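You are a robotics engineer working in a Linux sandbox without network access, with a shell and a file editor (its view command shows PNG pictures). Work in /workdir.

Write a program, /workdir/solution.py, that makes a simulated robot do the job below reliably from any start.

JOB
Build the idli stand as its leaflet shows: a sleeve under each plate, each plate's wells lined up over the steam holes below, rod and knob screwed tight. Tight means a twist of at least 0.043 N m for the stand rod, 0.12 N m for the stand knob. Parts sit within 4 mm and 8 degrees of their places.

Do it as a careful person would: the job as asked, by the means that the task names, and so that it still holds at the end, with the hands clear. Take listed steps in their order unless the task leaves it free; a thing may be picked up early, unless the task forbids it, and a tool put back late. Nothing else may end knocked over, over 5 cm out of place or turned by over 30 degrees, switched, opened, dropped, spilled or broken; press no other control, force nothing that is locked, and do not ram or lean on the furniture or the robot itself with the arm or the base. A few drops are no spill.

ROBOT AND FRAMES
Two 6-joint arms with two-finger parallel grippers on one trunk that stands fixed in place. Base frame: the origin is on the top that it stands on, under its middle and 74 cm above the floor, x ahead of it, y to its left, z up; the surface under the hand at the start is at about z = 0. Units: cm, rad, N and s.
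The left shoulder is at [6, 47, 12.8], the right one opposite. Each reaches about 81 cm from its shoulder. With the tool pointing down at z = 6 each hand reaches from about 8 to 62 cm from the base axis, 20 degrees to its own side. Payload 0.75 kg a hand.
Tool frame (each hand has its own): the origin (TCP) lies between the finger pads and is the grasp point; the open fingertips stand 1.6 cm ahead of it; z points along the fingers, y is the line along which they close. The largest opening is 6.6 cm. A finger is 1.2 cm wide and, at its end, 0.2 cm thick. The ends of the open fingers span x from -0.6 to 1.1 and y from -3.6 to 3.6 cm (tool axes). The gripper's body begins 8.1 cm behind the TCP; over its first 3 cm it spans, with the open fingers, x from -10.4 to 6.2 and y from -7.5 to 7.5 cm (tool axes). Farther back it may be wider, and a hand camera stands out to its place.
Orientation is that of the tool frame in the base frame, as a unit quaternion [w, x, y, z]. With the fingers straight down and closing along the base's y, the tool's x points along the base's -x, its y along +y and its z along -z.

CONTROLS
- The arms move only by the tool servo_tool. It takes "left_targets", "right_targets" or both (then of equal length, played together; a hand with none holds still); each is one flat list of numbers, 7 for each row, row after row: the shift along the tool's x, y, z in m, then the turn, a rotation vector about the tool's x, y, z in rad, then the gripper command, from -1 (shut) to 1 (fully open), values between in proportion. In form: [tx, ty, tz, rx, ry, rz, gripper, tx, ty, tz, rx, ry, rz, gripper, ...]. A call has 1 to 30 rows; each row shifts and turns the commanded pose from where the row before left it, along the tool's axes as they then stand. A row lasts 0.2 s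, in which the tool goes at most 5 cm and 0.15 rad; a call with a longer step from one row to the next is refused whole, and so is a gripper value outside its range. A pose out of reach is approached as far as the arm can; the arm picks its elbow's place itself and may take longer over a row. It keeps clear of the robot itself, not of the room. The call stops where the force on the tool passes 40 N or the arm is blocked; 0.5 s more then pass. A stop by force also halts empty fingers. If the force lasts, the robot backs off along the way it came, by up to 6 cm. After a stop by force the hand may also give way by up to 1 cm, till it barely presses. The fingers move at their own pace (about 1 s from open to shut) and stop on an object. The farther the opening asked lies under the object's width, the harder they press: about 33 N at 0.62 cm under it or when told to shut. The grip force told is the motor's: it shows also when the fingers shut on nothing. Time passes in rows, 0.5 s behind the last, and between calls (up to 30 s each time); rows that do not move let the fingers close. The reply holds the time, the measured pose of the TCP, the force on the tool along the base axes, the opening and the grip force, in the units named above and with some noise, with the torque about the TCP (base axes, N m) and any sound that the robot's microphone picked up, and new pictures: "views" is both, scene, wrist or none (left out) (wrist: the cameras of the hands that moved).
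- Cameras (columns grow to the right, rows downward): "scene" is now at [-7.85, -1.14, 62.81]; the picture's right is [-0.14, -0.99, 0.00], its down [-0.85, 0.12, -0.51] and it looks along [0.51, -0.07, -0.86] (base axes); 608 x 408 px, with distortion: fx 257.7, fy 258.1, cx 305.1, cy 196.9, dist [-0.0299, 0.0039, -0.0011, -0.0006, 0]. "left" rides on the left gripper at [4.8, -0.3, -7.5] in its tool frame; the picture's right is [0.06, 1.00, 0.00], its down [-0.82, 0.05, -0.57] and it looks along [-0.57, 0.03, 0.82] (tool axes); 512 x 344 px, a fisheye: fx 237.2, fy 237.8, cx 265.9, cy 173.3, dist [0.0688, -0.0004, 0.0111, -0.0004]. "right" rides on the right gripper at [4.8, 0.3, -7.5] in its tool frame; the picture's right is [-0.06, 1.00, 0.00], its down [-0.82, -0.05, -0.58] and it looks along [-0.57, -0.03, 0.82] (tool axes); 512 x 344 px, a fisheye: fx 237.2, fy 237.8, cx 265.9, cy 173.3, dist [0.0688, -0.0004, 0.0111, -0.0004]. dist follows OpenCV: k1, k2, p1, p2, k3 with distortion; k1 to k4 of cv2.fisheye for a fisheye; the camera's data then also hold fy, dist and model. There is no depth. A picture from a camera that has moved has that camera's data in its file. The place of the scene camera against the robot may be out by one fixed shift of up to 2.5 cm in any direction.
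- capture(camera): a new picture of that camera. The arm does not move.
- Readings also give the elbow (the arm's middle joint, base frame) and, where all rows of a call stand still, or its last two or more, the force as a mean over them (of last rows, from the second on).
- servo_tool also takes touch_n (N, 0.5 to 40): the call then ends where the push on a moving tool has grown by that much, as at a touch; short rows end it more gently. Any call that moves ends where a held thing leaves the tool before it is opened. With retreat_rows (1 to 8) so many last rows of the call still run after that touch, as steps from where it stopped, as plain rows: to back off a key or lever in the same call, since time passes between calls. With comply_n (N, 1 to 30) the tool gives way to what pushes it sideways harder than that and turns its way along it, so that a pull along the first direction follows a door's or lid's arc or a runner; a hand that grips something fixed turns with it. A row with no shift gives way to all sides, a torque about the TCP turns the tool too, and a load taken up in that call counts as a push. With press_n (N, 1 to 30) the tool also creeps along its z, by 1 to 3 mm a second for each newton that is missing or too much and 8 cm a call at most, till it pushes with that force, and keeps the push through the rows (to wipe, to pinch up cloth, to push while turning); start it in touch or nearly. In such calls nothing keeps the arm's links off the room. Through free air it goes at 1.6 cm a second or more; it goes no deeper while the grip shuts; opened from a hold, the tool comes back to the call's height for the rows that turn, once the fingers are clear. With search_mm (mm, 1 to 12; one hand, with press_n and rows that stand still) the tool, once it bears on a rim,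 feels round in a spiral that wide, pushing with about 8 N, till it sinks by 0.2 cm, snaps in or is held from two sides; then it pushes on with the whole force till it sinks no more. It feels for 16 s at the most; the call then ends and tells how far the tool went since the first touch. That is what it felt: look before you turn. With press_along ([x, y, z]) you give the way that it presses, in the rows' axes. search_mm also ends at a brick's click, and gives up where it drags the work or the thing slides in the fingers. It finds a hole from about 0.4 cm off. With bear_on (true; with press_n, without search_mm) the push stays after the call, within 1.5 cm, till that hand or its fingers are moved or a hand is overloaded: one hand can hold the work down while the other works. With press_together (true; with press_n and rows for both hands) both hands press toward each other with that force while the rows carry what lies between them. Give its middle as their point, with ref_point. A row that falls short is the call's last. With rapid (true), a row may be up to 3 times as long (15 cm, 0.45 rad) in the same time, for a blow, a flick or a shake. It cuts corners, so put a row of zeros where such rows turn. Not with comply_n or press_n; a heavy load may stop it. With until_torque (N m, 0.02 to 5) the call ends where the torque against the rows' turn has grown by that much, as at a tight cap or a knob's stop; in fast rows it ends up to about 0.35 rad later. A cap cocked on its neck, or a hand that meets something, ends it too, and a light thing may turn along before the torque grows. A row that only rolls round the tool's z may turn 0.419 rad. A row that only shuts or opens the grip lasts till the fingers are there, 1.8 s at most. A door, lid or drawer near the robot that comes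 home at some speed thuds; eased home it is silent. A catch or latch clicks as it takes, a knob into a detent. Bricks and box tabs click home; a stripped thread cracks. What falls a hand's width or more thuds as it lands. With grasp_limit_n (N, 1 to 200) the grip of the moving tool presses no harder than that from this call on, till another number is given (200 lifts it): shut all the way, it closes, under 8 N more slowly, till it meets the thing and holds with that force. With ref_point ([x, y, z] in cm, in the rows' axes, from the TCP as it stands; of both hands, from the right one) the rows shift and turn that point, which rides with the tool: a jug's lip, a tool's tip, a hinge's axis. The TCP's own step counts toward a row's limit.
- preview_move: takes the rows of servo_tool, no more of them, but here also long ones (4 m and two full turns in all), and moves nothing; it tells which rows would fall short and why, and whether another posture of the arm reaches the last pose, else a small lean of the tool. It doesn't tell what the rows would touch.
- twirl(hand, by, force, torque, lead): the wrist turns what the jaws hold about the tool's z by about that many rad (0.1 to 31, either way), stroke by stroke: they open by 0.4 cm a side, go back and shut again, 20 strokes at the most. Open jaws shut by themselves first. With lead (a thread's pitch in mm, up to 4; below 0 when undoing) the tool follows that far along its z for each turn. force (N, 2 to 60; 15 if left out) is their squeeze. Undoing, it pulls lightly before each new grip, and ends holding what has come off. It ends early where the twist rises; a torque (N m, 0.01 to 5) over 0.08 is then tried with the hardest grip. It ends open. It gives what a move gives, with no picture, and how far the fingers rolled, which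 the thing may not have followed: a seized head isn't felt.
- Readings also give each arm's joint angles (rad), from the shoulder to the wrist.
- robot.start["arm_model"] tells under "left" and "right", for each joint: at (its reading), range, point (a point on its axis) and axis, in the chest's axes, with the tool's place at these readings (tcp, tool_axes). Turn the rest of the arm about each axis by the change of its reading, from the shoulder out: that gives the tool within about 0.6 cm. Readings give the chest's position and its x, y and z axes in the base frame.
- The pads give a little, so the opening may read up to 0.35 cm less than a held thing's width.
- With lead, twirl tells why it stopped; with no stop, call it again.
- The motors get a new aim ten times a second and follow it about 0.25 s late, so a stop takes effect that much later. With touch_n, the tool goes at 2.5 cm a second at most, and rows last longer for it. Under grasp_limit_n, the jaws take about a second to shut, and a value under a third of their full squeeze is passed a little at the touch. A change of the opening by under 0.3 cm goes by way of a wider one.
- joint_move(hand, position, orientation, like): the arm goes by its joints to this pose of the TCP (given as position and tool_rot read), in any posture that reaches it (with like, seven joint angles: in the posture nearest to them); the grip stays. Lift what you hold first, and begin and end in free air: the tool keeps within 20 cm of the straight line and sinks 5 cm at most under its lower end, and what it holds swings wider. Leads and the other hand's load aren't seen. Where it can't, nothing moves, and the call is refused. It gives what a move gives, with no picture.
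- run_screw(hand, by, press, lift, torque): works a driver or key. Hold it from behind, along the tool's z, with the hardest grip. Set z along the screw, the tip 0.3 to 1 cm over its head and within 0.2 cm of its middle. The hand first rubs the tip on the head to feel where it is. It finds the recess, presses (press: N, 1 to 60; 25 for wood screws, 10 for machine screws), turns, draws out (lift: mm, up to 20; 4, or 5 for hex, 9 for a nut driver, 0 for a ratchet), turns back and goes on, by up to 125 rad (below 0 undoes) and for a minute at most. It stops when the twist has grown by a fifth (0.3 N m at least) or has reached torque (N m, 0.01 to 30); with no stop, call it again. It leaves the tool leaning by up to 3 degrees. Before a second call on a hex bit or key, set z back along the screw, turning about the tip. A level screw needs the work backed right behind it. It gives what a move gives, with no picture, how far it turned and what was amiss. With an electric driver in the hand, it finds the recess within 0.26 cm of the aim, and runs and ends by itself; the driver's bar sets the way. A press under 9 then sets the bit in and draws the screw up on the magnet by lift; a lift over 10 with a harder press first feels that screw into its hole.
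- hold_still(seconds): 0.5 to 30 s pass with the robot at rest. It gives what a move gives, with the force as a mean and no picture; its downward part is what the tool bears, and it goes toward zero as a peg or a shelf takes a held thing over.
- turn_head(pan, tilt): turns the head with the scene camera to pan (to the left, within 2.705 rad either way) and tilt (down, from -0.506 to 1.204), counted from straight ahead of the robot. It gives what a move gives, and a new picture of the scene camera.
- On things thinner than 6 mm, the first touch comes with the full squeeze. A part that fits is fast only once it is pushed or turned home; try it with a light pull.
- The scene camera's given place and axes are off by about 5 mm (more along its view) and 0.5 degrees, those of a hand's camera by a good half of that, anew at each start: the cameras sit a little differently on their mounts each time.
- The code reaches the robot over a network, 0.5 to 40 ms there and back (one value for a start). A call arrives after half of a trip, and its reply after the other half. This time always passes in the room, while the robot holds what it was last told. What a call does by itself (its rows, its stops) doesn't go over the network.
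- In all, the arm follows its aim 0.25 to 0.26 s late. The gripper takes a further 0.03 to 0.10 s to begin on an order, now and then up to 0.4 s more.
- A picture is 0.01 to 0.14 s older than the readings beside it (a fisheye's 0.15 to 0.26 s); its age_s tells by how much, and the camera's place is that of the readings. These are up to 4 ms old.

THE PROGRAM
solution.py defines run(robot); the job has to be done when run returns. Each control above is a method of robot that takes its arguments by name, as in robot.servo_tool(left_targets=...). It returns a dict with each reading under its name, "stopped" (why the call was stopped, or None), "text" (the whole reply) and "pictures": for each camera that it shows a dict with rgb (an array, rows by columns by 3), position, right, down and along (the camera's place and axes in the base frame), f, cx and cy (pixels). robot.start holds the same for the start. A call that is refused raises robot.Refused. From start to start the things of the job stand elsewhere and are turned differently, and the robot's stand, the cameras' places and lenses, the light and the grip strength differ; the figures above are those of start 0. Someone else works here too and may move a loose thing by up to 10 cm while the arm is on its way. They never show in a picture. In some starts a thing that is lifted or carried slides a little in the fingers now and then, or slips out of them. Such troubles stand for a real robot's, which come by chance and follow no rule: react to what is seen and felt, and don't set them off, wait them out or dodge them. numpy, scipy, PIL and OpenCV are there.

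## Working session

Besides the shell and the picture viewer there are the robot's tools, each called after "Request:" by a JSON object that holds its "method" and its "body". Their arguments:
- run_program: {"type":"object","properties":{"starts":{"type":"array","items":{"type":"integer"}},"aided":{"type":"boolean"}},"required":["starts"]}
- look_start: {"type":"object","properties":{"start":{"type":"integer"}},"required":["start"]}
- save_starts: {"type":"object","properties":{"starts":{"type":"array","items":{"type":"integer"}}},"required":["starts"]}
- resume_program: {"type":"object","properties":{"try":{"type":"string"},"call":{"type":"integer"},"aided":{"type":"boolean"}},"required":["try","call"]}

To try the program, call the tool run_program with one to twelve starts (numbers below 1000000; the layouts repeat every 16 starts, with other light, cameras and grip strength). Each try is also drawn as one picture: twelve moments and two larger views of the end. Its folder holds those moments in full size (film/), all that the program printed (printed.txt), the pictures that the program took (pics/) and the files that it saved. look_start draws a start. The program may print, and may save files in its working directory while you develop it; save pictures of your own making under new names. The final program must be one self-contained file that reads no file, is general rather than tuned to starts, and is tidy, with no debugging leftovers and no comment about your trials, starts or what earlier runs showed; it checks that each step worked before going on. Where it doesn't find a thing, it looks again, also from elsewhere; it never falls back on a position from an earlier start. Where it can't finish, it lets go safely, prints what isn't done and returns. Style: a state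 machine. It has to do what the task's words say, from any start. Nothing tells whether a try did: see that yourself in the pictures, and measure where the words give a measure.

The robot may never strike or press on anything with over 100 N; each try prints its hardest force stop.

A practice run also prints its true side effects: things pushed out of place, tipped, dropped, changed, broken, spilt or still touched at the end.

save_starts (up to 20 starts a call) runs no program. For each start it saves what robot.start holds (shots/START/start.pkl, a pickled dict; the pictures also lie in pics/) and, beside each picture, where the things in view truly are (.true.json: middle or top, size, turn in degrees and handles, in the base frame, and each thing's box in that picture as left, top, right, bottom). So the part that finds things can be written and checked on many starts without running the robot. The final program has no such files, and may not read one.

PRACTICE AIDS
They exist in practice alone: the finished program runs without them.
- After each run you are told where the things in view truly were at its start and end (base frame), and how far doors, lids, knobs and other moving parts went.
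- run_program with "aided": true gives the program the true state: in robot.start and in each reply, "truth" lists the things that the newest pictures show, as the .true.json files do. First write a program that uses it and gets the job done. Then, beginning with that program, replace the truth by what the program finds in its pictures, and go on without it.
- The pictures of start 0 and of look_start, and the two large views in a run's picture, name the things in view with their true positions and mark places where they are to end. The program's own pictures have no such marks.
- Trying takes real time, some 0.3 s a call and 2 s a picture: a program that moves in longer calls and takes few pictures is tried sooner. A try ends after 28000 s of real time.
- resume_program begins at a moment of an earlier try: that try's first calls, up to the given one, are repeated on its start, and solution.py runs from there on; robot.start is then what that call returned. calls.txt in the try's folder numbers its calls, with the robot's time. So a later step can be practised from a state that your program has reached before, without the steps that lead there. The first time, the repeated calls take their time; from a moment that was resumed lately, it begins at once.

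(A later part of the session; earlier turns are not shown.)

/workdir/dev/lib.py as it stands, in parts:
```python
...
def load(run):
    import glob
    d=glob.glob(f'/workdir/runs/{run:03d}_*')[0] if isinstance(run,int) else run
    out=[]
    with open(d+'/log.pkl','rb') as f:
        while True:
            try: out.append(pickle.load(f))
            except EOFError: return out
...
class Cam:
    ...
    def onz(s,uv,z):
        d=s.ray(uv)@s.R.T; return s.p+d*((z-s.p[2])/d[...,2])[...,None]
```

Request:
{"method": "run_program", "body": {"starts": [0,16], "aided": true}}

```text
start 0: the program ran to its end; ended at 68 s after 53 calls; force stops 0; side effects: none; picture: runs/004_start0/film.png
truly, at the start (base frame, cm): idli stand foot middle [29.8, 6.6, 0.9], turned -90.0 degrees; spacer sleeve middle [30.9, -3.2, 1.4], turned -56.0 degrees; idli plate middle [29.2, 21.0, 1.2], turned -90.0 degrees; spacer sleeve middle [17.9, 7.9, 1.4], turned -7.0 degrees; idli plate middle [28.7, -20.2, 1.2], turned -68.0 degrees; spacer sleeve middle [41.0, 28.7, 1.4], turned -178.0 degrees; idli plate middle [25.3, 39.4, 1.2], turned -17.0 degrees; spacer sleeve middle [13.3, -8.1, 1.4], turned -135.0 degrees; idli plate middle [26.3, -43.8, 1.2], turned 135.0 degrees; spacer sleeve middle [47.9, -7.0, 1.4], turned 36.0 degrees; idli plate middle [50.0, 39.5, 1.2], turned -3.0 degrees; spacer sleeve middle [13.7, 6.1, 1.4], turned -176.0 degrees; idli plate middle [48.3, -31.2, 1.2], turned 93.0 degrees; stand rod middle [46.0, 14.4, 11.6], turned -91.0 degrees; stand knob middle [13.5, -19.7, 1.6], turned 64.0 degrees; sleeve holder middle [46.1, 7.3, 2.0], turned -91.0 degrees
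truly, at the end (base frame, cm): idli stand foot middle [29.8, 6.6, 0.9], turned -90.0 degrees; spacer sleeve middle [30.9, -3.2, 1.4], turned -56.0 degrees; idli plate middle [29.2, 21.0, 1.2], turned -90.0 degrees; spacer sleeve middle [17.9, 7.9, 1.4], turned -7.0 degrees; idli plate middle [28.7, -20.2, 1.2], turned -68.0 degrees; spacer sleeve middle [41.0, 28.7, 1.4], turned -178.0 degrees; idli plate middle [25.3, 39.4, 1.2], turned -17.0 degrees; spacer sleeve middle [13.3, -8.1, 1.4], turned -135.0 degrees; idli plate middle [29.4, -51.3, 1.2], turned 139.0 degrees; spacer sleeve middle [47.9, -7.0, 1.4], turned 36.0 degrees; idli plate middle [50.0, 39.5, 1.2], turned -3.0 degrees; spacer sleeve middle [13.7, 6.1, 1.4], turned -176.0 degrees; idli plate middle [48.3, -31.2, 1.2], turned 93.0 degrees; stand rod middle [46.0, 14.4, 11.6], turned -91.0 degrees; stand knob middle [13.5, -19.7, 1.6], turned 64.0 degrees; sleeve holder middle [46.1, 7.3, 2.0], turned -91.0 degrees
 [-0.4  0.5 -0.1] F [0.8, 0.2, -1.9] w 6.59 0.1 
30 r aim [ 29.  -19.    9.6] err [-0.16 -0.16 -0.58] ang [-0.6  0.6 -0.1] F [0.7, 0.5, -2.6] w 6.59 0.1 
31 r aim [ 29. -19.  10.] err [-0.17 -0.2  -0.65] ang [-0.6  0.6 -0.1] F [0.4, 0.2, -2.4] w 6.59 0.0 
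32 r aim [ 29.  -19.    9.9] err [-0.16 -0.19 -0.53] ang [-0.5  0.5 -0.1] F [0.4, 0.1, -2.0] w 6.59 0.1 
33 r aim [ 29.  -19.    9.8] err [-0.15 -0.18 -0.41] ang [-0.5  0.5 -0.1] F [0.5, 0.7, -0.9] w 6.59 0.0 
34 r aim [ 29.  -19.    9.6] err [-0.13 -0.12 -0.18] ang [-0.4  0.5 -0.1] F [1.2, 1.7, -0.8] w 6.59 0.1 
35 r aim [ 29.  -19.    9.4] err [-0.04 -0.01  0.01] ang [-0.1  0.2 -0.1] F [-0.1, 0.8, 0.1] w 6.59 0.2 
36 r aim [ 29. -19.   9.] err [0.05 0.09 0.3 ] ang [ 0.3 -0.1 -0.1] F [1.6, 1.0, 1.1] w 6.59 0.0 
37 r aim [ 29. -20.  14.] err [-0.26 -0.11 -0.66] ang [-0.6  0.8  0.5] F [0.4, 0.3, -1.8] w 6.59 0.1 
38 r aim [ 29. -20.  25.] err [ 0.05  0.22 -0.42] ang [-0.1  0.5  0.5] F [0.3, -1.3, -1.4] w 6.59 0.1 
39 r aim [ 29. -20.   8.] err [0.   0.03 0.53] ang [ 0.6 -0.2  0.2] F [-0.3, 0.6, 1.1] w 6.59 0.0 
40 r aim [ 29. -20.  10.] err [-0.16 -0.08 -0.63] ang [-0.5  0.7 -0.1] F [0.1, -0.4, -1.9] w 6.59 0.1 
41 r aim [ 29. -20.  10.] err [-0.09 -0.05 -0.46] ang [-0.5  0.7  0.2] F [0.5, 0.9, -1.1] w 6.59 0.2 
42 r aim [ 33. -20.  10.] err [-0.01 -0.01  0.17] ang [ 0.3 -0.  -0.2] F [-2.8, -2.2, -0.2] w 6.59 0.1 
43 r aim [ 22. -20.   8.] err [ 0.04 -0.01 -0.09] ang [-0.3  0.2 -0.3] F [1.3, 1.9, -0.4] w 6.59 0.0 
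44 r aim [ 35. -20.  20.] err [-0.05 -0.08  0.18] ang [ 0.3 -0.1 -0.2] F [-3.6, -3.2, -1.7] w 6.59 0.1 
45 r aim [ 26. -43.  10.] err [ 0.05  0.35 -0.31] ang [0.9 0.3 0. ] F [1.9, 0.7, 0.6] w 6.59 0.0 
46 r aim [ 26. -43.  22.] err [-0.25  0.   -0.41] ang [0.9 0.3 0.2] F [0.0, 0.6, -1.2] w 6.59 0.2 
47 r aim [ 47. -31.  10.] err [-0.36  0.13  0.07] ang [0.6 0.7 0.2] F [-2.5, -0.8, 0.0] w 6.59 0.1 
48 r aim [ 47. -31.  22.] err [ 0.2   0.09 -1.03] ang [0.3 1.4 0.1] F [-0.1, -0.2, -1.2] w 6.59 0.1 
49 r aim [29. -8. 20.] err [-0.2  -0.41  0.11] ang [ 0.3  0.2 -0.2] F [-1.6, -3.5, -1.2] w 6.59 0.0 
50 r aim [29.  8. 20.] err [-0.2  -5.94 -0.12] ang [-0.2  0.1  0.2] F [-1.1, -1.8, -0.6] w 6.59 0.1 
51 r aim [29.  8. 12.] err [-0.04 -5.84 -0.77] ang [-1.1  0.5  0.3] F [2.5, 5.4, 1.4] w 6.59 0.0 
52 r aim [29. 14. 12.] err [-0.09 -8.31 -0.05] ang [ -0.1   0.1 -31.5] F [0.8, 0.2, 0.0] w 6.59 0.0 
53 r aim [ 29. -20.  14.] err [-17.45  -3.28  -0.12] ang [  0.2  -0.2 -31.2] F [1.7, 2.9, -0.8] w 6.59 0.0

start 16: the program ran to its end; ended at 68 s after 53 calls; force stops 0; side effects: none; picture: runs/004_start16/film.png
truly, at the start (base frame, cm): idli stand foot middle [29.8, 6.6, 0.9], turned -90.0 degrees; spacer sleeve middle [30.9, -3.2, 1.4], turned -56.0 degrees; idli plate middle [29.2, 21.0, 1.2], turned -90.0 degrees; spacer sleeve middle [17.9, 7.9, 1.4], turned -7.0 degrees; idli plate middle [28.7, -20.2, 1.2], turned -68.0 degrees; spacer sleeve middle [41.0, 28.7, 1.4], turned -178.0 degrees; idli plate middle [25.3, 39.4, 1.2], turned -17.0 degrees; spacer sleeve middle [13.3, -8.1, 1.4], turned -135.0 degrees; idli plate middle [26.3, -43.8, 1.2], turned 135.0 degrees; spacer sleeve middle [47.9, -7.0, 1.4], turned 36.0 degrees; idli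 plate middle [50.0, 39.5, 1.2], turned -3.0 degrees; spacer sleeve middle [13.7, 6.1, 1.4], turned -176.0 degrees; idli plate middle [48.3, -31.2, 1.2], turned 93.0 degrees; stand rod middle [46.0, 14.4, 11.6], turned -91.0 degrees; stand knob middle [13.5, -19.7, 1.6], turned 64.0 degrees; sleeve holder middle [46.1, 7.3, 2.0], turned -91.0 degrees
truly, at the end (base frame, cm): idli stand foot middle [29.8, 6.6, 0.9], turned -90.0 degrees; spacer sleeve middle [30.9, -3.2, 1.4], turned -56.0 degrees; idli plate middle [29.2, 21.0, 1.2], turned -90.0 degrees; spacer sleeve middle [17.9, 7.9, 1.4], turned -7.0 degrees; idli plate middle [28.7, -20.2, 1.2], turned -68.0 degrees; spacer sleeve middle [41.0, 28.7, 1.4], turned -178.0 degrees; idli plate middle [25.3, 39.4, 1.2], turned -17.0 degrees; spacer sleeve middle [13.3, -8.1, 1.4], turned -135.0 degrees; idli plate middle [26.3, -43.8, 1.2], turned 135.0 degrees; spacer sleeve middle [47.9, -7.0, 1.4], turned 36.0 degrees; idli plate middle [50.0, 39.5, 1.2], turned -3.0 degrees; spacer sleeve middle [13.7, 6.1, 1.4], turned -176.0 degrees; idli plate middle [48.3, -31.2, 1.2], turned 93.0 degrees; stand rod middle [46.0, 14.4, 11.6], turned -91.0 degrees; stand knob middle [13.5, -19.7, 1.6], turned 64.0 degrees; sleeve holder middle [46.1, 7.3, 2.0], turned -91.0 degrees
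.3 -0.2] F [1.0, 1.3, -1.2] w 6.59 0.1 
30 r aim [ 29.  -19.    9.6] err [-0.09 -0.04 -0.57] ang [-0.5  0.4 -0.2] F [1.0, 1.4, -1.5] w 6.59 0.1 
31 r aim [ 29. -19.  10.] err [-0.17 -0.11 -0.76] ang [-0.6  0.5 -0.1] F [0.3, 0.3, -2.5] w 6.59 0.0 
32 r aim [ 29.  -19.    9.9] err [-0.16 -0.1  -0.64] ang [-0.6  0.5 -0.1] F [0.6, 0.3, -1.9] w 6.59 0.1 
33 r aim [ 29.  -19.    9.8] err [-0.13 -0.07 -0.5 ] ang [-0.6  0.4 -0.1] F [0.8, 0.6, -1.2] w 6.59 0.0 
34 r aim [ 29.  -19.    9.6] err [-0.1  -0.03 -0.29] ang [-0.4  0.3 -0.1] F [1.2, 1.7, -0.3] w 6.59 0.0 
35 r aim [ 29.  -19.    9.4] err [ 0.    0.05 -0.07] ang [-0.2  0.2 -0.1] F [1.4, 0.4, 0.2] w 6.59 0.0 
36 r aim [ 29. -19.   9.] err [0.06 0.14 0.21] ang [ 0.2 -0.2 -0.1] F [1.1, 0.9, 0.5] w 6.59 0.0 
37 r aim [ 29. -20.  14.] err [-0.13 -0.1  -0.66] ang [-0.7  0.5  0.3] F [1.3, 1.0, -2.1] w 6.59 0.2 
38 r aim [ 29. -20.  25.] err [-0.08  0.02 -0.59] ang [-0.6  0.5  0.2] F [0.4, 0.8, -1.8] w 6.59 0.1 
39 r aim [ 29. -20.   8.] err [0.08 0.07 0.41] ang [ 0.5 -0.5  0.2] F [0.8, 1.7, 1.4] w 6.59 0.0 
40 r aim [ 29. -20.  10.] err [-0.2  -0.17 -0.63] ang [-0.5  0.7 -0.2] F [0.4, 0.0, -1.7] w 6.59 0.2 
41 r aim [ 29. -20.  10.] err [-0.13 -0.09 -0.4 ] ang [-0.2  0.5  0.6] F [-0.1, 0.6, -2.6] w 6.59 0.0 
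42 r aim [ 33. -20.  10.] err [-0.13  0.02  0.08] ang [ 0.2 -0.3 -0.4] F [-2.4, -1.6, -0.4] w 6.59 0.1 
43 r aim [ 22. -20.   8.] err [ 0.19  0.08 -0.23] ang [-0.2 -0.2 -0.2] F [1.3, 3.7, -1.2] w 6.59 0.1 
44 r aim [ 35. -20.  20.] err [-0.01 -0.07  0.1 ] ang [ 0.3 -0.3  0.2] F [-3.7, -1.7, -0.7] w 6.59 0.1 
45 r aim [ 26. -43.  10.] err [ 0.03  0.3  -0.12] ang [ 0.7  0.2 -0.2] F [1.7, 0.1, 0.6] w 6.59 0.1 
46 r aim [ 26. -43.  22.] err [-0.19  0.08 -0.6 ] ang [ 0.7  0.5 -0.2] F [0.6, 0.3, -1.8] w 6.59 0.1 
47 r aim [ 47. -31.  10.] err [-0.37 -0.02  0.08] ang [ 0.5  0.5 -0.1] F [-2.3, -0.9, -0.3] w 6.59 0.1 
48 r aim [ 47. -31.  22.] err [ 0.05  0.08 -0.97] ang [0.2 1.3 0. ] F [-0.2, 1.3, -0.9] w 6.59 0.0 
49 r aim [29. -8. 20.] err [-0.18 -0.2   0.06] ang [ 0.1  0.1 -0.1] F [-1.1, -2.8, -1.9] w 6.59 0.0 
50 r aim [29.  8. 20.] err [-0.05 -6.07  0.19] ang [ 0.1 -0.1  0.1] F [-0.7, -1.5, -0.1] w 6.59 0.1 
51 r aim [29.  8. 12.] err [ 0.02 -6.06 -1.03] ang [-1.1  0.5  0.1] F [2.9, 5.5, 1.0] w 6.59 0.1 
52 r aim [29. 14. 12.] err [-0.03 -8.3  -0.09] ang [  0.1  -0.1 -31.4] F [-1.1, -2.5, -0.5] w 6.59 0.0 
53 r aim [ 29. -20.  14.] err [-17.55  -3.27  -0.32] ang [  0.2  -0.5 -31.4] F [0.1, 3.8, -0.3] w 6.59 0.1
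```

```bash
cd /workdir; ls runs; cat runs/004*/printed.txt
```

```text
002_start1
003_start0
004_start0
004_start16
1 l aim [28. 40. 25.] err [ 0.04  0.1  -0.12] ang [-0.1  0.   0. ] F [2.1, -1.1, 1.4] w 6.59 0.1 
2 r aim [ 28. -20.  20.] err [ 0.14 -0.02 -0.18] ang [-0.3  0.7 -0.2] F [1.6, 2.7, 0.0] w 6.59 0.0 
3 r aim [ 29. -19.   9.] err [-0.04 -0.1   0.52] ang [ 0.7 -0.3 -0.4] F [0.1, 0.0, 1.2] w 6.59 0.1 
4 r aim [ 29.1 -19.    9. ] err [-0.14 -0.09  0.4 ] ang [ 0.5 -0.3 -0.2] F [-0.5, -1.5, 2.2] w 6.59 0.1 
5 r aim [ 29.2 -19.    9. ] err [-0.25 -0.11  0.3 ] ang [ 0.3 -0.1 -0.1] F [-2.7, -2.7, -0.4] w 6.59 0.1 
6 r aim [ 29.3 -19.    9. ] err [-0.28 -0.13  0.21] ang [ 0.2 -0.1 -0.1] F [-1.8, -2.0, 1.2] w 6.59 0.1 
7 r aim [ 29.4 -19.    9. ] err [-0.31 -0.19  0.21] ang [ 0.2 -0.1 -0.1] F [-0.8, -0.5, 0.6] w 6.59 0.1 
8 r aim [ 29.6 -19.    9. ] err [-0.41 -0.29  0.2 ] ang [ 0.2 -0.1 -0.1] F [-2.1, -1.8, 0.2] w 6.59 0.1 
9 r aim [ 30. -19.   9.] err [-0.25 -0.23  0.18] ang [ 0.4 -0.2 -0.1] F [-2.3, -1.3, -0.1] w 6.59 0.1 
10 r aim [ 29.9 -19.    9. ] err [-0.14 -0.23  0.18] ang [ 0.4 -0.2 -0.1] F [-0.8, -1.1, -0.2] w 6.59 0.0 
11 r aim [ 29.8 -19.    9. ] err [-0.08 -0.19  0.19] ang [ 0.4 -0.2 -0.1] F [-0.9, -1.5, -0.6] w 6.59 0.1 
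12 r aim [ 29.6 -19.    9. ] err [ 0.02 -0.12  0.19] ang [ 0.4 -0.2 -0.1] F [0.0, 0.5, 0.6] w 6.59 0.0 
13 r aim [ 29.4 -19.    9. ] err [0.1  0.01 0.2 ] ang [ 0.4 -0.2 -0.1] F [0.5, 0.7, 0.0] w 6.59 0.0 
14 r aim [ 29. -19.   9.] err [ 0.   -0.01 -0.06] ang [-0.   0.1 -0.1] F [2.2, 1.0, -0.2] w 6.59 0.1 
15 r aim [ 29.  -18.9   9. ] err [-0.01 -0.11 -0.06] ang [-0.1  0.2 -0.1] F [0.5, 1.2, 0.0] w 6.59 0.0 
16 r aim [ 29.  -18.8   9. ] err [-0.07 -0.15 -0.06] ang [-0.   0.1 -0.1] F [-1.1, 0.0, -0.8] w 6.59 0.0 
17 r aim [ 29.  -18.7   9. ] err [-0.08 -0.23 -0.05] ang [-0.   0.1 -0.1] F [0.0, -0.7, 0.3] w 6.59 0.1 
18 r aim [ 29.  -18.6   9. ] err [-0.08 -0.31 -0.04] ang [-0.   0.1 -0.1] F [0.0, -1.1, -0.1] w 6.59 0.0 
19 r aim [ 29.  -18.4   9. ] err [-0.13 -0.26  0.1 ] ang [ 0.2 -0.1 -0.1] F [-1.8, -2.1, -0.8] w 6.59 0.0 
20 r aim [ 29. -18.   9.] err [-0.11 -0.2   0.18] ang [ 0.4 -0.2  0. ] F [-2.1, -3.0, -1.0] w 6.59 0.1 
21 r aim [ 29.  -18.1   9. ] err [-0.09 -0.08  0.16] ang [ 0.4 -0.2  0. ] F [-1.6, -1.2, -0.1] w 6.59 0.1 
22 r aim [ 29.  -18.2   9. ] err [-0.09  0.02  0.16] ang [ 0.4 -0.2  0. ] F [-0.4, -0.1, -0.1] w 6.59 0.0 
23 r aim [ 29.  -18.4   9. ] err [-0.06  0.2   0.16] ang [ 0.4 -0.2 -0.1] F [0.4, 0.8, 0.4] w 6.59 0.0 
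24 r aim [ 29.  -18.6   9. ] err [-0.04  0.17  0.02] ang [ 0.2 -0.1 -0.1] F [0.1, 1.5, 0.6] w 6.59 0.0 
25 r aim [ 29. -19.   9.] err [-0.12  0.07 -0.35] ang [-0.3  0.4 -0.1] F [2.1, 2.6, -1.1] w 6.59 0.2 
26 r aim [ 29.  -19.    9.1] err [-0.14  0.03 -0.4 ] ang [-0.3  0.3 -0.1] F [2.5, 3.0, -0.5] w 6.59 0.1 
27 r aim [ 29.  -19.    9.2] err [-0.07 -0.04 -0.47] ang [-0.3  0.3 -0.1] F [1.7, 3.0, -1.4] w 6.59 0.0 
28 r aim [ 29.  -19.    9.3] err [-0.11 -0.09 -0.53] ang [-0.3  0.4 -0.1] F [0.9, 2.0, -1.6] w 6.59 0.0 
29 r aim [ 29.  -19.    9.4] err [-0.13 -0.11 -0.59] ang [-0.4  0.5 -0.1] F [0.8, 0.2, -1.9] w 6.59 0.1 
30 r aim [ 29.  -19.    9.6] err [-0.16 -0.16 -0.58] ang [-0.6  0.6 -0.1] F [0.7, 0.5, -2.6] w 6.59 0.1 
31 r aim [ 29. -19.  10.] err [-0.17 -0.2  -0.65] ang [-0.6  0.6 -0.1] F [0.4, 0.2, -2.4] w 6.59 0.0 
32 r aim [ 29.  -19.    9.9] err [-0.16 -0.19 -0.53] ang [-0.5  0.5 -0.1] F [0.4, 0.1, -2.0] w 6.59 0.1 
33 r aim [ 29.  -19.    9.8] err [-0.15 -0.18 -0.41] ang [-0.5  0.5 -0.1] F [0.5, 0.7, -0.9] w 6.59 0.0 
34 r aim [ 29.  -19.    9.6] err [-0.13 -0.12 -0.18] ang [-0.4  0.5 -0.1] F [1.2, 1.7, -0.8] w 6.59 0.1 
35 r aim [ 29.  -19.    9.4] err [-0.04 -0.01  0.01] ang [-0.1  0.2 -0.1] F [-0.1, 0.8, 0.1] w 6.59 0.2 
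36 r aim [ 29. -19.   9.] err [0.05 0.09 0.3 ] ang [ 0.3 -0.1 -0.1] F [1.6, 1.0, 1.1] w 6.59 0.0 
37 r aim [ 29. -20.  14.] err [-0.26 -0.11 -0.66] ang [-0.6  0.8  0.5] F [0.4, 0.3, -1.8] w 6.59 0.1 
38 r aim [ 29. -20.  25.] err [ 0.05  0.22 -0.42] ang [-0.1  0.5  0.5] F [0.3, -1.3, -1.4] w 6.59 0.1 
39 r aim [ 29. -20.   8.] err [0.   0.03 0.53] ang [ 0.6 -0.2  0.2] F [-0.3, 0.6, 1.1] w 6.59 0.0 
40 r aim [ 29. -20.  10.] err [-0.16 -0.08 -0.63] ang [-0.5  0.7 -0.1] F [0.1, -0.4, -1.9] w 6.59 0.1 
41 r aim [ 29. -20.  10.] err [-0.09 -0.05 -0.46] ang [-0.5  0.7  0.2] F [0.5, 0.9, -1.1] w 6.59 0.2 
42 r aim [ 33. -20.  10.] err [-0.01 -0.01  0.17] ang [ 0.3 -0.  -0.2] F [-2.8, -2.2, -0.2] w 6.59 0.1 
43 r aim [ 22. -20.   8.] err [ 0.04 -0.01 -0.09] ang [-0.3  0.2 -0.3] F [1.3, 1.9, -0.4] w 6.59 0.0 
44 r aim [ 35. -20.  20.] err [-0.05 -0.08  0.18] ang [ 0.3 -0.1 -0.2] F [-3.6, -3.2, -1.7] w 6.59 0.1 
45 r aim [ 26. -43.  10.] err [ 0.05  0.35 -0.31] ang [0.9 0.3 0. ] F [1.9, 0.7, 0.6] w 6.59 0.0 
46 r aim [ 26. -43.  22.] err [-0.25  0.   -0.41] ang [0.9 0.3 0.2] F [0.0, 0.6, -1.2] w 6.59 0.2 
47 r aim [ 47. -31.  10.] err [-0.36  0.13  0.07] ang [0.6 0.7 0.2] F [-2.5, -0.8, 0.0] w 6.59 0.1 
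48 r aim [ 47. -31.  22.] err [ 0.2   0.09 -1.03] ang [0.3 1.4 0.1] F [-0.1, -0.2, -1.2] w 6.59 0.1 
49 r aim [29. -8. 20.] err [-0.2  -0.41  0.11] ang [ 0.3  0.2 -0.2] F [-1.6, -3.5, -1.2] w 6.59 0.0 
50 r aim [29.  8. 20.] err [-0.2  -5.94 -0.12] ang [-0.2  0.1  0.2] F [-1.1, -1.8, -0.6] w 6.59 0.1 
51 r aim [29.  8. 12.] err [-0.04 -5.84 -0.77] ang [-1.1  0.5  0.3] F [2.5, 5.4, 1.4] w 6.59 0.0 
52 r aim [29. 14. 12.] err [-0.09 -8.31 -0.05] ang [ -0.1   0.1 -31.5] F [0.8, 0.2, 0.0] w 6.59 0.0 
53 r aim [ 29. -20.  14.] err [-17.45  -3.28  -0.12] ang [  0.2  -0.2 -31.2] F [1.7, 2.9, -0.8] w 6.59 0.0 
1 l aim [28. 40. 25.] err [ 0.17 -0.17 -0.06] ang [-0.5  0.   0. ] F [1.5, -1.8, 1.1] w 6.59 0.1 
2 r aim [ 28. -20.  20.] err [ 0.09  0.27 -0.16] ang [-0.3  0.5  0. ] F [2.4, 1.8, 0.0] w 6.59 0.1 
3 r aim [ 29. -19.   9.] err [0.05 0.15 0.47] ang [ 0.7 -0.6 -0.1] F [-0.5, 1.1, 0.1] w 6.59 0.2 
4 r aim [ 29.1 -19.    9. ] err [0.08 0.04 0.44] ang [ 0.7 -0.6 -0.1] F [-0.8, 0.0, 0.1] w 6.59 0.1 
5 r aim [ 29.2 -19.    9. ] err [-0.03  0.03  0.32] ang [ 0.6 -0.5 -0.1] F [-1.4, 0.3, -0.5] w 6.59 0.1 
6 r aim [ 29.3 -19.    9. ] err [-0.11  0.01  0.27] ang [ 0.5 -0.4 -0.1] F [-0.6, -1.1, 0.7] w 6.59 0.1 
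7 r aim [ 29.4 -19.    9. ] err [-0.11 -0.06  0.24] ang [ 0.4 -0.3 -0.1] F [-1.3, -1.7, 0.0] w 6.59 0.1 
8 r aim [ 29.6 -19.    9. ] err [-0.15 -0.02  0.12] ang [ 0.3 -0.3 -0.1] F [-0.8, -2.7, -0.9] w 6.59 0.0 
9 r aim [ 30. -19.   9.] err [-0.16 -0.08  0.1 ] ang [ 0.3 -0.3 -0.1] F [-2.2, -2.5, 0.3] w 6.59 0.1 
10 r aim [ 29.9 -19.    9. ] err [-0.06 -0.07  0.09] ang [ 0.3 -0.3 -0.1] F [-1.7, -2.1, 0.0] w 6.59 0.1 
11 r aim [ 29.8 -19.    9. ] err [ 0.03 -0.08  0.09] ang [ 0.2 -0.2 -0. ] F [-0.9, -1.1, -0.5] w 6.59 0.1 
12 r aim [ 29.6 -19.    9. ] err [0.12 0.   0.1 ] ang [ 0.2 -0.2  0. ] F [0.7, 0.1, -0.8] w 6.59 0.1 
13 r aim [ 29.4 -19.    9. ] err [0.18 0.1  0.08] ang [ 0.2 -0.2  0. ] F [1.1, 1.0, -0.6] w 6.59 0.1 
14 r aim [ 29. -19.   9.] err [ 0.19  0.03 -0.15] ang [-0.2  0.2  0. ] F [0.9, 2.2, 0.4] w 6.59 0.1 
15 r aim [ 29.  -18.9   9. ] err [ 0.1  -0.01 -0.17] ang [-0.2  0.2 -0.1] F [1.7, 0.6, -0.3] w 6.59 0.0 
16 r aim [ 29.  -18.8   9. ] err [ 0.01 -0.08 -0.16] ang [-0.2  0.2 -0.1] F [0.5, 1.2, 0.0] w 6.59 0.0 
17 r aim [ 29.  -18.7   9. ] err [ 0.01 -0.17 -0.15] ang [-0.2  0.2 -0.1] F [0.2, -0.5, -1.0] w 6.59 0.0 
18 r aim [ 29.  -18.6   9. ] err [ 0.01 -0.26 -0.14] ang [-0.2  0.2 -0.1] F [0.7, 0.6, 0.7] w 6.59 0.1 
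19 r aim [ 29.  -18.4   9. ] err [-0.02 -0.21 -0.03] ang [ 0.2 -0.1 -0.1] F [-0.5, -2.2, -1.0] w 6.59 0.0 
20 r aim [ 29. -18.   9.] err [-0.03 -0.15  0.14] ang [ 0.3 -0.3  0. ] F [-1.5, -2.3, -0.9] w 6.59 0.0 
21 r aim [ 29.  -18.1   9. ] err [-0.03 -0.04  0.14] ang [ 0.3 -0.3  0. ] F [-0.7, -1.1, -0.2] w 6.59 0.2 
22 r aim [ 29.  -18.2   9. ] err [-0.02  0.06  0.14] ang [ 0.3 -0.3  0. ] F [-0.5, -0.4, -0.3] w 6.59 0.0 
23 r aim [ 29.  -18.4   9. ] err [-0.01  0.24  0.13] ang [ 0.3 -0.3  0. ] F [0.1, 0.6, 0.3] w 6.59 0.0 
24 r aim [ 29.  -18.6   9. ] err [-0.01  0.2   0.02] ang [ 0.  -0.1 -0.1] F [1.7, 1.4, 1.0] w 6.59 0.1 
25 r aim [ 29. -19.   9.] err [ 0.    0.17 -0.29] ang [-0.3  0.3 -0.1] F [3.1, 2.6, 0.4] w 6.59 0.1 
26 r aim [ 29.  -19.    9.1] err [ 0.01  0.13 -0.36] ang [-0.3  0.3 -0.1] F [2.3, 3.7, -1.0] w 6.59 0.1 
27 r aim [ 29.  -19.    9.2] err [ 0.01  0.1  -0.39] ang [-0.2  0.2 -0.1] F [1.8, 2.1, -1.0] w 6.59 0.1 
28 r aim [ 29.  -19.    9.3] err [ 0.    0.08 -0.47] ang [-0.2  0.2 -0.1] F [1.7, 1.6, -1.9] w 6.59 0.0 
29 r aim [ 29.  -19.    9.4] err [-0.06  0.02 -0.56] ang [-0.4  0.3 -0.2] F [1.0, 1.3, -1.2] w 6.59 0.1 
30 r aim [ 29.  -19.    9.6] err [-0.09 -0.04 -0.57] ang [-0.5  0.4 -0.2] F [1.0, 1.4, -1.5] w 6.59 0.1 
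31 r aim [ 29. -19.  10.] err [-0.17 -0.11 -0.76] ang [-0.6  0.5 -0.1] F [0.3, 0.3, -2.5] w 6.59 0.0 
32 r aim [ 29.  -19.    9.9] err [-0.16 -0.1  -0.64] ang [-0.6  0.5 -0.1] F [0.6, 0.3, -1.9] w 6.59 0.1 
33 r aim [ 29.  -19.    9.8] err [-0.13 -0.07 -0.5 ] ang [-0.6  0.4 -0.1] F [0.8, 0.6, -1.2] w 6.59 0.0 
34 r aim [ 29.  -19.    9.6] err [-0.1  -0.03 -0.29] ang [-0.4  0.3 -0.1] F [1.2, 1.7, -0.3] w 6.59 0.0 
35 r aim [ 29.  -19.    9.4] err [ 0.    0.05 -0.07] ang [-0.2  0.2 -0.1] F [1.4, 0.4, 0.2] w 6.59 0.0 
36 r aim [ 29. -19.   9.] err [0.06 0.14 0.21] ang [ 0.2 -0.2 -0.1] F [1.1, 0.9, 0.5] w 6.59 0.0 
37 r aim [ 29. -20.  14.] err [-0.13 -0.1  -0.66] ang [-0.7  0.5  0.3] F [1.3, 1.0, -2.1] w 6.59 0.2 
38 r aim [ 29. -20.  25.] err [-0.08  0.02 -0.59] ang [-0.6  0.5  0.2] F [0.4, 0.8, -1.8] w 6.59 0.1 
39 r aim [ 29. -20.   8.] err [0.08 0.07 0.41] ang [ 0.5 -0.5  0.2] F [0.8, 1.7, 1.4] w 6.59 0.0 
40 r aim [ 29. -20.  10.] err [-0.2  -0.17 -0.63] ang [-0.5  0.7 -0.2] F [0.4, 0.0, -1.7] w 6.59 0.2 
41 r aim [ 29. -20.  10.] err [-0.13 -0.09 -0.4 ] ang [-0.2  0.5  0.6] F [-0.1, 0.6, -2.6] w 6.59 0.0 
42 r aim [ 33. -20.  10.] err [-0.13  0.02  0.08] ang [ 0.2 -0.3 -0.4] F [-2.4, -1.6, -0.4] w 6.59 0.1 
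43 r aim [ 22. -20.   8.] err [ 0.19  0.08 -0.23] ang [-0.2 -0.2 -0.2] F [1.3, 3.7, -1.2] w 6.59 0.1 
44 r aim [ 35. -20.  20.] err [-0.01 -0.07  0.1 ] ang [ 0.3 -0.3  0.2] F [-3.7, -1.7, -0.7] w 6.59 0.1 
45 r aim [ 26. -43.  10.] err [ 0.03  0.3  -0.12] ang [ 0.7  0.2 -0.2] F [1.7, 0.1, 0.6] w 6.59 0.1 
46 r aim [ 26. -43.  22.] err [-0.19  0.08 -0.6 ] ang [ 0.7  0.5 -0.2] F [0.6, 0.3, -1.8] w 6.59 0.1 
47 r aim [ 47. -31.  10.] err [-0.37 -0.02  0.08] ang [ 0.5  0.5 -0.1] F [-2.3, -0.9, -0.3] w 6.59 0.1 
48 r aim [ 47. -31.  22.] err [ 0.05  0.08 -0.97] ang [0.2 1.3 0. ] F [-0.2, 1.3, -0.9] w 6.59 0.0 
49 r aim [29. -8. 20.] err [-0.18 -0.2   0.06] ang [ 0.1  0.1 -0.1] F [-1.1, -2.8, -1.9] w 6.59 0.0 
50 r aim [29.  8. 20.] err [-0.05 -6.07  0.19] ang [ 0.1 -0.1  0.1] F [-0.7, -1.5, -0.1] w 6.59 0.1 
51 r aim [29.  8. 12.] err [ 0.02 -6.06 -1.03] ang [-1.1  0.5  0.1] F [2.9, 5.5, 1.0] w 6.59 0.1 
52 r aim [29. 14. 12.] err [-0.03 -8.3  -0.09] ang [  0.1  -0.1 -31.4] F [-1.1, -2.5, -0.5] w 6.59 0.0 
53 r aim [ 29. -20.  14.] err [-17.55  -3.27  -0.32] ang [  0.2  -0.5 -31.4] F [0.1, 3.8, -0.3] w 6.59 0.1 
```

```bash
cd /workdir; python3 -c "
import sys; sys.path.insert(0,'dev')
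from lib import *
L=load('runs/004_start0')
for i in (50,52):
    r=L[i][2]; print(i,[k for k in r if not k.startswith('left')]); print('\n'.join(l[:600] for l in r['text'].split('\n') if not l.startswith('left') and not l.startswith('chest')))
print(L[50][2]['truth'] if not isinstance(L[50][2]['truth'],list) else L[50][2]['truth'][:2])
"
```

```text
50 ['stopped', 'text', 'time_s', 'right_position', 'right_tool_rot', 'right_contact_force', 'right_moment', 'right_grip_width', 'right_grip_force', 'right_joint angles', 'right_elbow', 'right hand out of reach, approached as far as the arm can', "right joints allow a turn about the tool's z of", 'chest position', 'chest axes', 'head pan, tilt', 'truth', 'pictures']
time_s: 60.1
right_position: [28.8, 2.06, 19.88]
right_tool_rot: [-0.002, -0.481, 0.877, -0.001]
right_contact_force: [-1.1, -1.8, -0.6]
right_moment: [0.1, -0.03, 0.04]
right_grip_width: 6.59
right_grip_force: 0.1
right_joint angles: [1.134, 0.881, 0.0, 0.258, 0.002, 2.005, 0.131]
right_elbow: [17.41, -22.59, 27.28]
right hand out of reach, approached as far as the arm can: row 3 (row 3: the arm is stretched; short by 1.8 cm and 0.0 rad)
right joints allow a turn about the tool's z of: [2.793, -3.142]
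head pan, tilt: [-0.14, 1.031]
52 ['stopped', 'text', 'time_s', 'right_position', 'right_tool_rot', 'right_contact_force', 'right_moment', 'right_grip_width', 'right_grip_force', 'right_joint angles', 'right_elbow', 'right hand out of reach, approached as far as the arm can', "right joints allow a turn about the tool's z of", 'chest position', 'chest axes', 'head pan, tilt', 'truth', 'pictures']
time_s: 64.8
right_position: [28.91, 5.69, 11.95]
right_tool_rot: [-0.001, -0.457, 0.889, 0.0]
right_contact_force: [0.8, 0.2, 0.0]
right_moment: [-0.03, 0.05, 0.0]
right_grip_width: 6.59
right_grip_force: 0.0
right_joint angles: [1.161, 1.04, 0.0, 0.223, 0.0, 1.88, 0.211]
right_elbow: [17.5, -20.5, 22.79]
right hand out of reach, approached as far as the arm can: row 8 (row 8: the arm is stretched; short by 0.8 cm and 0.14 rad)
right joints allow a turn about the tool's z of: [2.793, -3.142]
head pan, tilt: [-0.14, 1.031]
[{'name': 'idli stand foot', 'centre': [29.8, 6.6, 0.9], 'size': [11.6, 11.6, 1.8], 'yaw': -90.0, 'tilt': 0, 'foot_top_z': [0.0, 1.8]}, {'name': 'spacer sleeve', 'centre': [30.9, -3.2, 1.4], 'size': [2.2, 2.2, 2.8], 'yaw': -56.0, 'tilt': 0, 'foot_top_z': [0.0, 2.8]}]
```

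```bash
cd /workdir
cat > dev/fit0.py <<'EOF'
import sys; sys.path.insert(0,'/workdir/dev')
from lib import *
from scipy.ndimage import map_coordinates, gaussian_filter
from scipy.optimize import least_squares
def blobs(cam):
    im=cv2.GaussianBlur(cam.rgb,(0,0),0.8).astype(np.float32); g=im.min(2)
    out=[]
    for th in np.arange(90,240,15):
        m=(g>th).astype(np.uint8)
        for c in cv2.findContours(m,cv2.RETR_EXTERNAL,cv2.CHAIN_APPROX_NONE)[0]:
            c=c[:,0].astype(float)
            if len(c)<25 or c.min()<1 or (c.max(0)>np.array(g.shape[::-1])-2).any(): continue
            P=cam.onz(c,1.5)[:,:2]
            (cx,cy),(a,b),_=cv2.fitEllipse(P.astype(np.float32))
            ar=cv2.contourArea(P.astype(np.float32))
            if 3.8<a<6 and b<6 and abs(ar/(np.pi*a*b/4)-1)<0.01: out.append((cx,cy,a,b,th))
    res=[]
    for o in out:
        if all(np.hypot(o[0]-r[0],o[1]-r[1])>1 for r in res): res.append(o)
    return np.array(res)
if __name__=='__main__':
    L=load('/workdir/runs/004_start0')
    for i in (2,3,37,38,39):
        c=Cam(L[i][2]['pictures']['right']); print(i,c.p); print(blobs(c))
    cv2.imwrite('/workdir/pics/a.png',cv2.resize(L[39][2]['pictures']['right']['rgb'][::-1,::-1,::-1][120:,80:420],None,fx=4,fy=4,interpolation=cv2.INTER_CUBIC))
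EOF
python3 dev/fit0.py
```

```text
2 [ 23.49 -19.66  27.3 ]
[[ 44.827 -26.718   4.468   4.808 105.   ]
 [ 26.994 -42.419   4.376   4.869 120.   ]
 [ 21.145 -44.363   4.473   4.88  120.   ]
 [ 44.778 -32.28    3.854   4.053 150.   ]
 [ 29.547 -18.355   4.622   4.787 165.   ]
 [ 22.74  -38.617   4.277   4.761 165.   ]
 [ 25.604 -23.391   4.641   4.801 180.   ]]
3 [ 25.73 -22.69  16.89]
[[ 31.01  -18.499   4.741   5.153 120.   ]]
37 [ 24.12 -19.77  20.84]
[[ 45.536 -26.731   4.299   4.703 105.   ]
 [ 27.442 -42.206   4.263   4.887 120.   ]
 [ 21.492 -44.159   4.333   4.963 120.   ]
 [ 30.63  -18.023   4.845   5.068 135.   ]
 [ 26.44  -23.116   4.81    4.927 165.   ]]
38 [ 24.39 -19.49  32.03]
[[ 45.628 -31.374   4.507   4.91  105.   ]
 [ 45.594 -25.464   4.556   4.856 120.   ]
 [ 40.649 -28.956   4.573   4.931 120.   ]
 [ 27.356 -42.053   4.586   5.036 120.   ]
 [ 21.336 -44.101   4.682   5.054 120.   ]
 [ 22.852 -38.119   4.636   4.981 150.   ]
 [ 29.112 -17.1     4.305   4.869 195.   ]]
39 [ 24.23 -19.76  15.94]
[[ 45.207 -27.164   3.956   4.486 105.   ]
 [ 31.152 -18.542   4.742   5.068 120.   ]
 [ 26.914 -23.539   4.91    5.029 120.   ]]
```

View /workdir/pics/a.png

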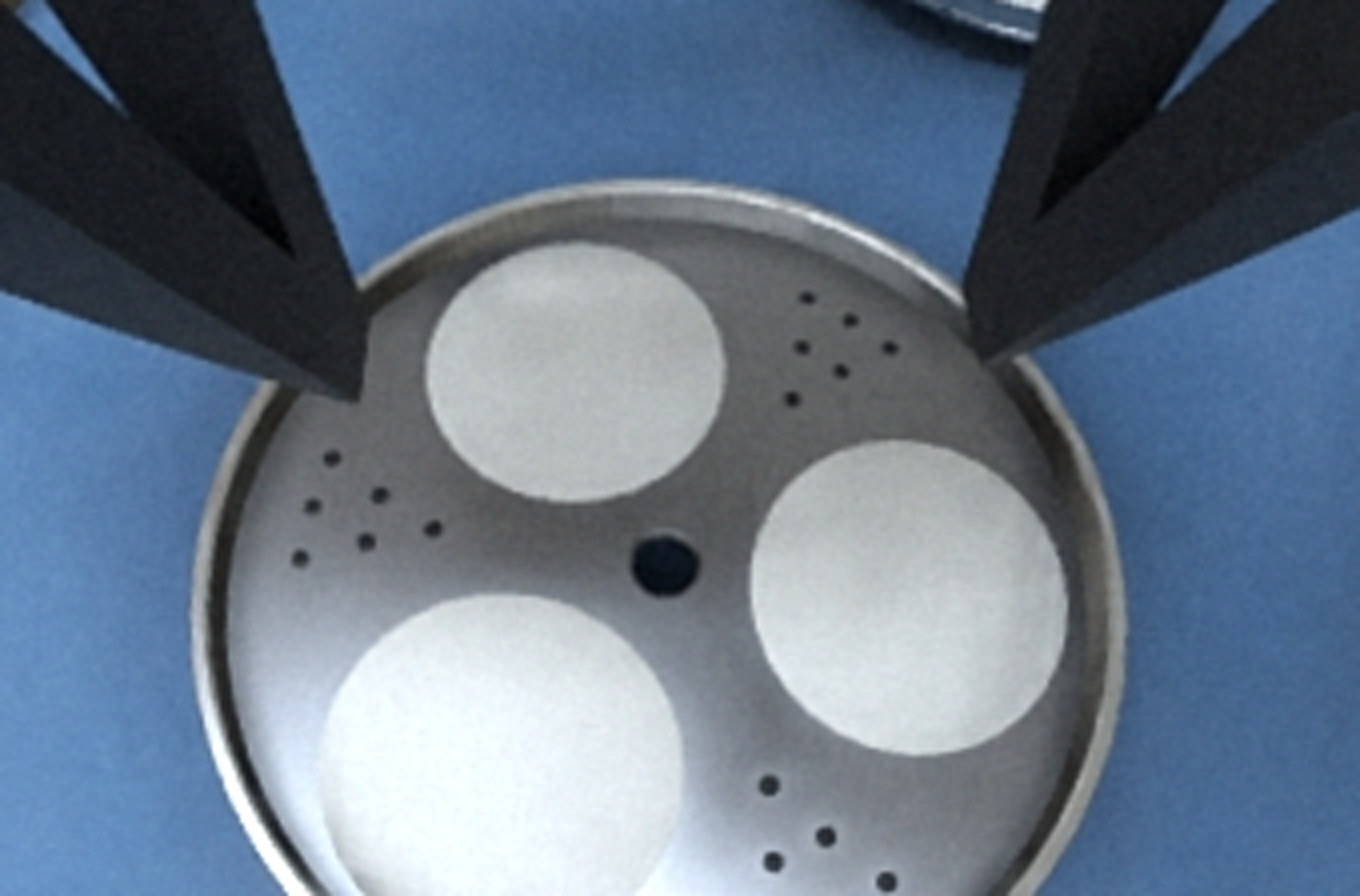

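```bash
cd /workdir; cat > dev/fit1.py <<'EOF'
import sys; sys.path.insert(0,'/workdir/dev')
from fit0 import *
def ring(c,r,n,ph=0):
    a=np.arange(n)*2*np.pi/n+ph; e=np.stack([np.cos(a),np.sin(a),0*a],1); return np.array(c)+r*e,e
def model(g):
    d,rw,zf,rh,ro=g; P=[];N=[];K=[]
    for k in range(3):
        a=k*2*np.pi/3; p,e=ring([d*np.cos(a),d*np.sin(a),zf],rw,48); P.append(p);N.append(e);K+=[0]*48
    p,e=ring([0,0,zf],rh,16);P.append(p);N.append(e);K+=[1]*16
    p,e=ring([0,0,2.4],ro,90);P.append(p);N.append(e);K+=[2]*90
    return np.vstack(P),np.vstack(N),np.array(K)
G0=[3.9,2.45,1.5,0.55,7.0]
def search(cam,R,t,g,rad):
    P,N,K=model(g); X=P@R.T+t; uv=cam.pix(X)
    T=np.cross([0,0,1.],N)@R.T; tv=cam.pix(X+T*0.01)-uv; n=np.stack([tv[:,1],-tv[:,0]],1); n/=np.linalg.norm(n,axis=1)[:,None]
    n*=np.sign((n*(cam.pix(X+N@R.T*0.01)-uv)).sum(1))[:,None]
    s=np.arange(-rad-2,rad+2.01,0.25); q=uv[:,None]+n[:,None]*s[None,:,None]
    im=gaussian_filter(cam.rgb[...,0].astype(float),0.7)
    v=map_coordinates(im,[q[...,1],q[...,0]],order=1,cval=np.nan)
    gr=(v[:,:-4]-v[:,4:]); gr[K==1]*=-1; gr=np.nan_to_num(gr,nan=-99)[:,6:-6]; ss=s[8:-8]
    j=np.clip(gr.argmax(1),1,len(ss)-2); i=np.arange(len(j)); a,b,c=gr[i,j-1],gr[i,j],gr[i,j+1]
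    off=ss[j]+0.25*np.clip(0.5*(a-c)/(a-2*b+c-1e-9),-1,1)
    ok=(b>8)&(np.nanmin(np.nan_to_num(v,nan=0)[:,:],1)>=np.where(K==1,0.1,42))
    return uv+n*off[:,None],n,ok
def fitplate(cam,R,t,g=G0,rads=(8,4,2,2)):
    for rad in rads:
        m,n,ok=search(cam,R,t,g,rad); P,N,K=model(g)
        if ok.sum()<40: return None
        f=lambda x:((cam.pix(P[ok]@(Rv(x[:3])@R).T+t+x[3:])-m[ok])*n[ok]).sum(1)
        s=least_squares(f,np.zeros(6),loss='cauchy',f_scale=max(0.3,rad/5)); R=Rv(s.x[:3])@R;t=t+s.x[3:]
    return R,t,m,n,ok,np.median(abs(s.fun))
def initplate(cam,near):
    B=blobs(cam)
    if len(B)<2: return None
    best=None
    for i in range(len(B)):
        for j in range(len(B)):
            v=B[j,:2]-B[i,:2]; dd=np.linalg.norm(v)
            if i!=j and 5.8<dd<7.6:
                c=(B[i,:2]+B[j,:2])/2+np.array([-v[1],v[0]])/np.sqrt(12); e=np.linalg.norm(c-near)
                if e<4:
                    w=B[i,:2]-c; R=cam.R.T@Rz(np.arctan2(w[1],w[0])); t=cam.R.T@(np.r_[c,0]-cam.p)
                    r=fitplate(cam,R,t)
                    if r and (best is None or r[4].sum()/(r[5]+.1)>best[4].sum()/(best[5]+.1)): best=r
    return best
if __name__=='__main__':
    V=[]
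    for run in ('004_start0','004_start16'):
        L=load('/workdir/runs/'+run)
        for i in (37,39,40,41,42,43,44,14,31):
            c=Cam(L[i][2]['pictures']['right']); r=initplate(c,np.array([28.7,-20.2]))
            if r: V.append([c,*r]); print(run,i,r[4].sum(),r[5])
    g=np.array(G0)
    for it in range(3):
        def f(x):
            gg=np.r_[x[:4],7.0]; P,N,K=model(gg); o=[]
            for k,(c,R,t,m,n,ok,_) in enumerate(V):
                y=x[4+6*k:10+6*k]; o.append(((c.pix(P[ok]@(Rv(y[:3])@R).T+t+y[3:])-m[ok])*n[ok]).sum(1))
            return np.concatenate(o)
        s=least_squares(f,np.r_[g[:4],np.zeros(6*len(V))],loss='cauchy',f_scale=0.3); g[:4]=s.x[:4]; print(g,np.median(abs(s.fun)))
        for v in V: v[1:]=fitplate(v[0],v[1],v[2],g,(3,2))
    c,R,t,m,n,ok,_=V[1]
    xs=np.arange(-7.5,7.5,0.015); X=np.stack([*np.meshgrid(xs,-xs),np.full((len(xs),)*2,g[2])],-1); uv=c.pix(X@R.T+t).astype(np.float32)
    cv2.imwrite('/workdir/pics/a.png',cv2.remap(c.rgb[...,::-1],uv[...,0],uv[...,1],cv2.INTER_CUBIC))
EOF
python3 dev/fit1.py
```

```text
004_start0 37 202 0.450299422691839
004_start0 39 187 0.43603719217698067
004_start0 41 190 0.5216242350816331
004_start0 43 244 0.6401965472573812
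004_start16 37 194 0.3800629019926389
004_start16 39 184 0.5168230356982156
004_start16 43 242 0.524933818970787
[3.869 2.542 1.537 0.511 7.   ] 0.20204758311620352
[3.866 2.56  1.532 0.508 7.   ] 0.16151051357745233
[3.865 2.559 1.534 0.507 7.   ] 0.16823505157263655
```

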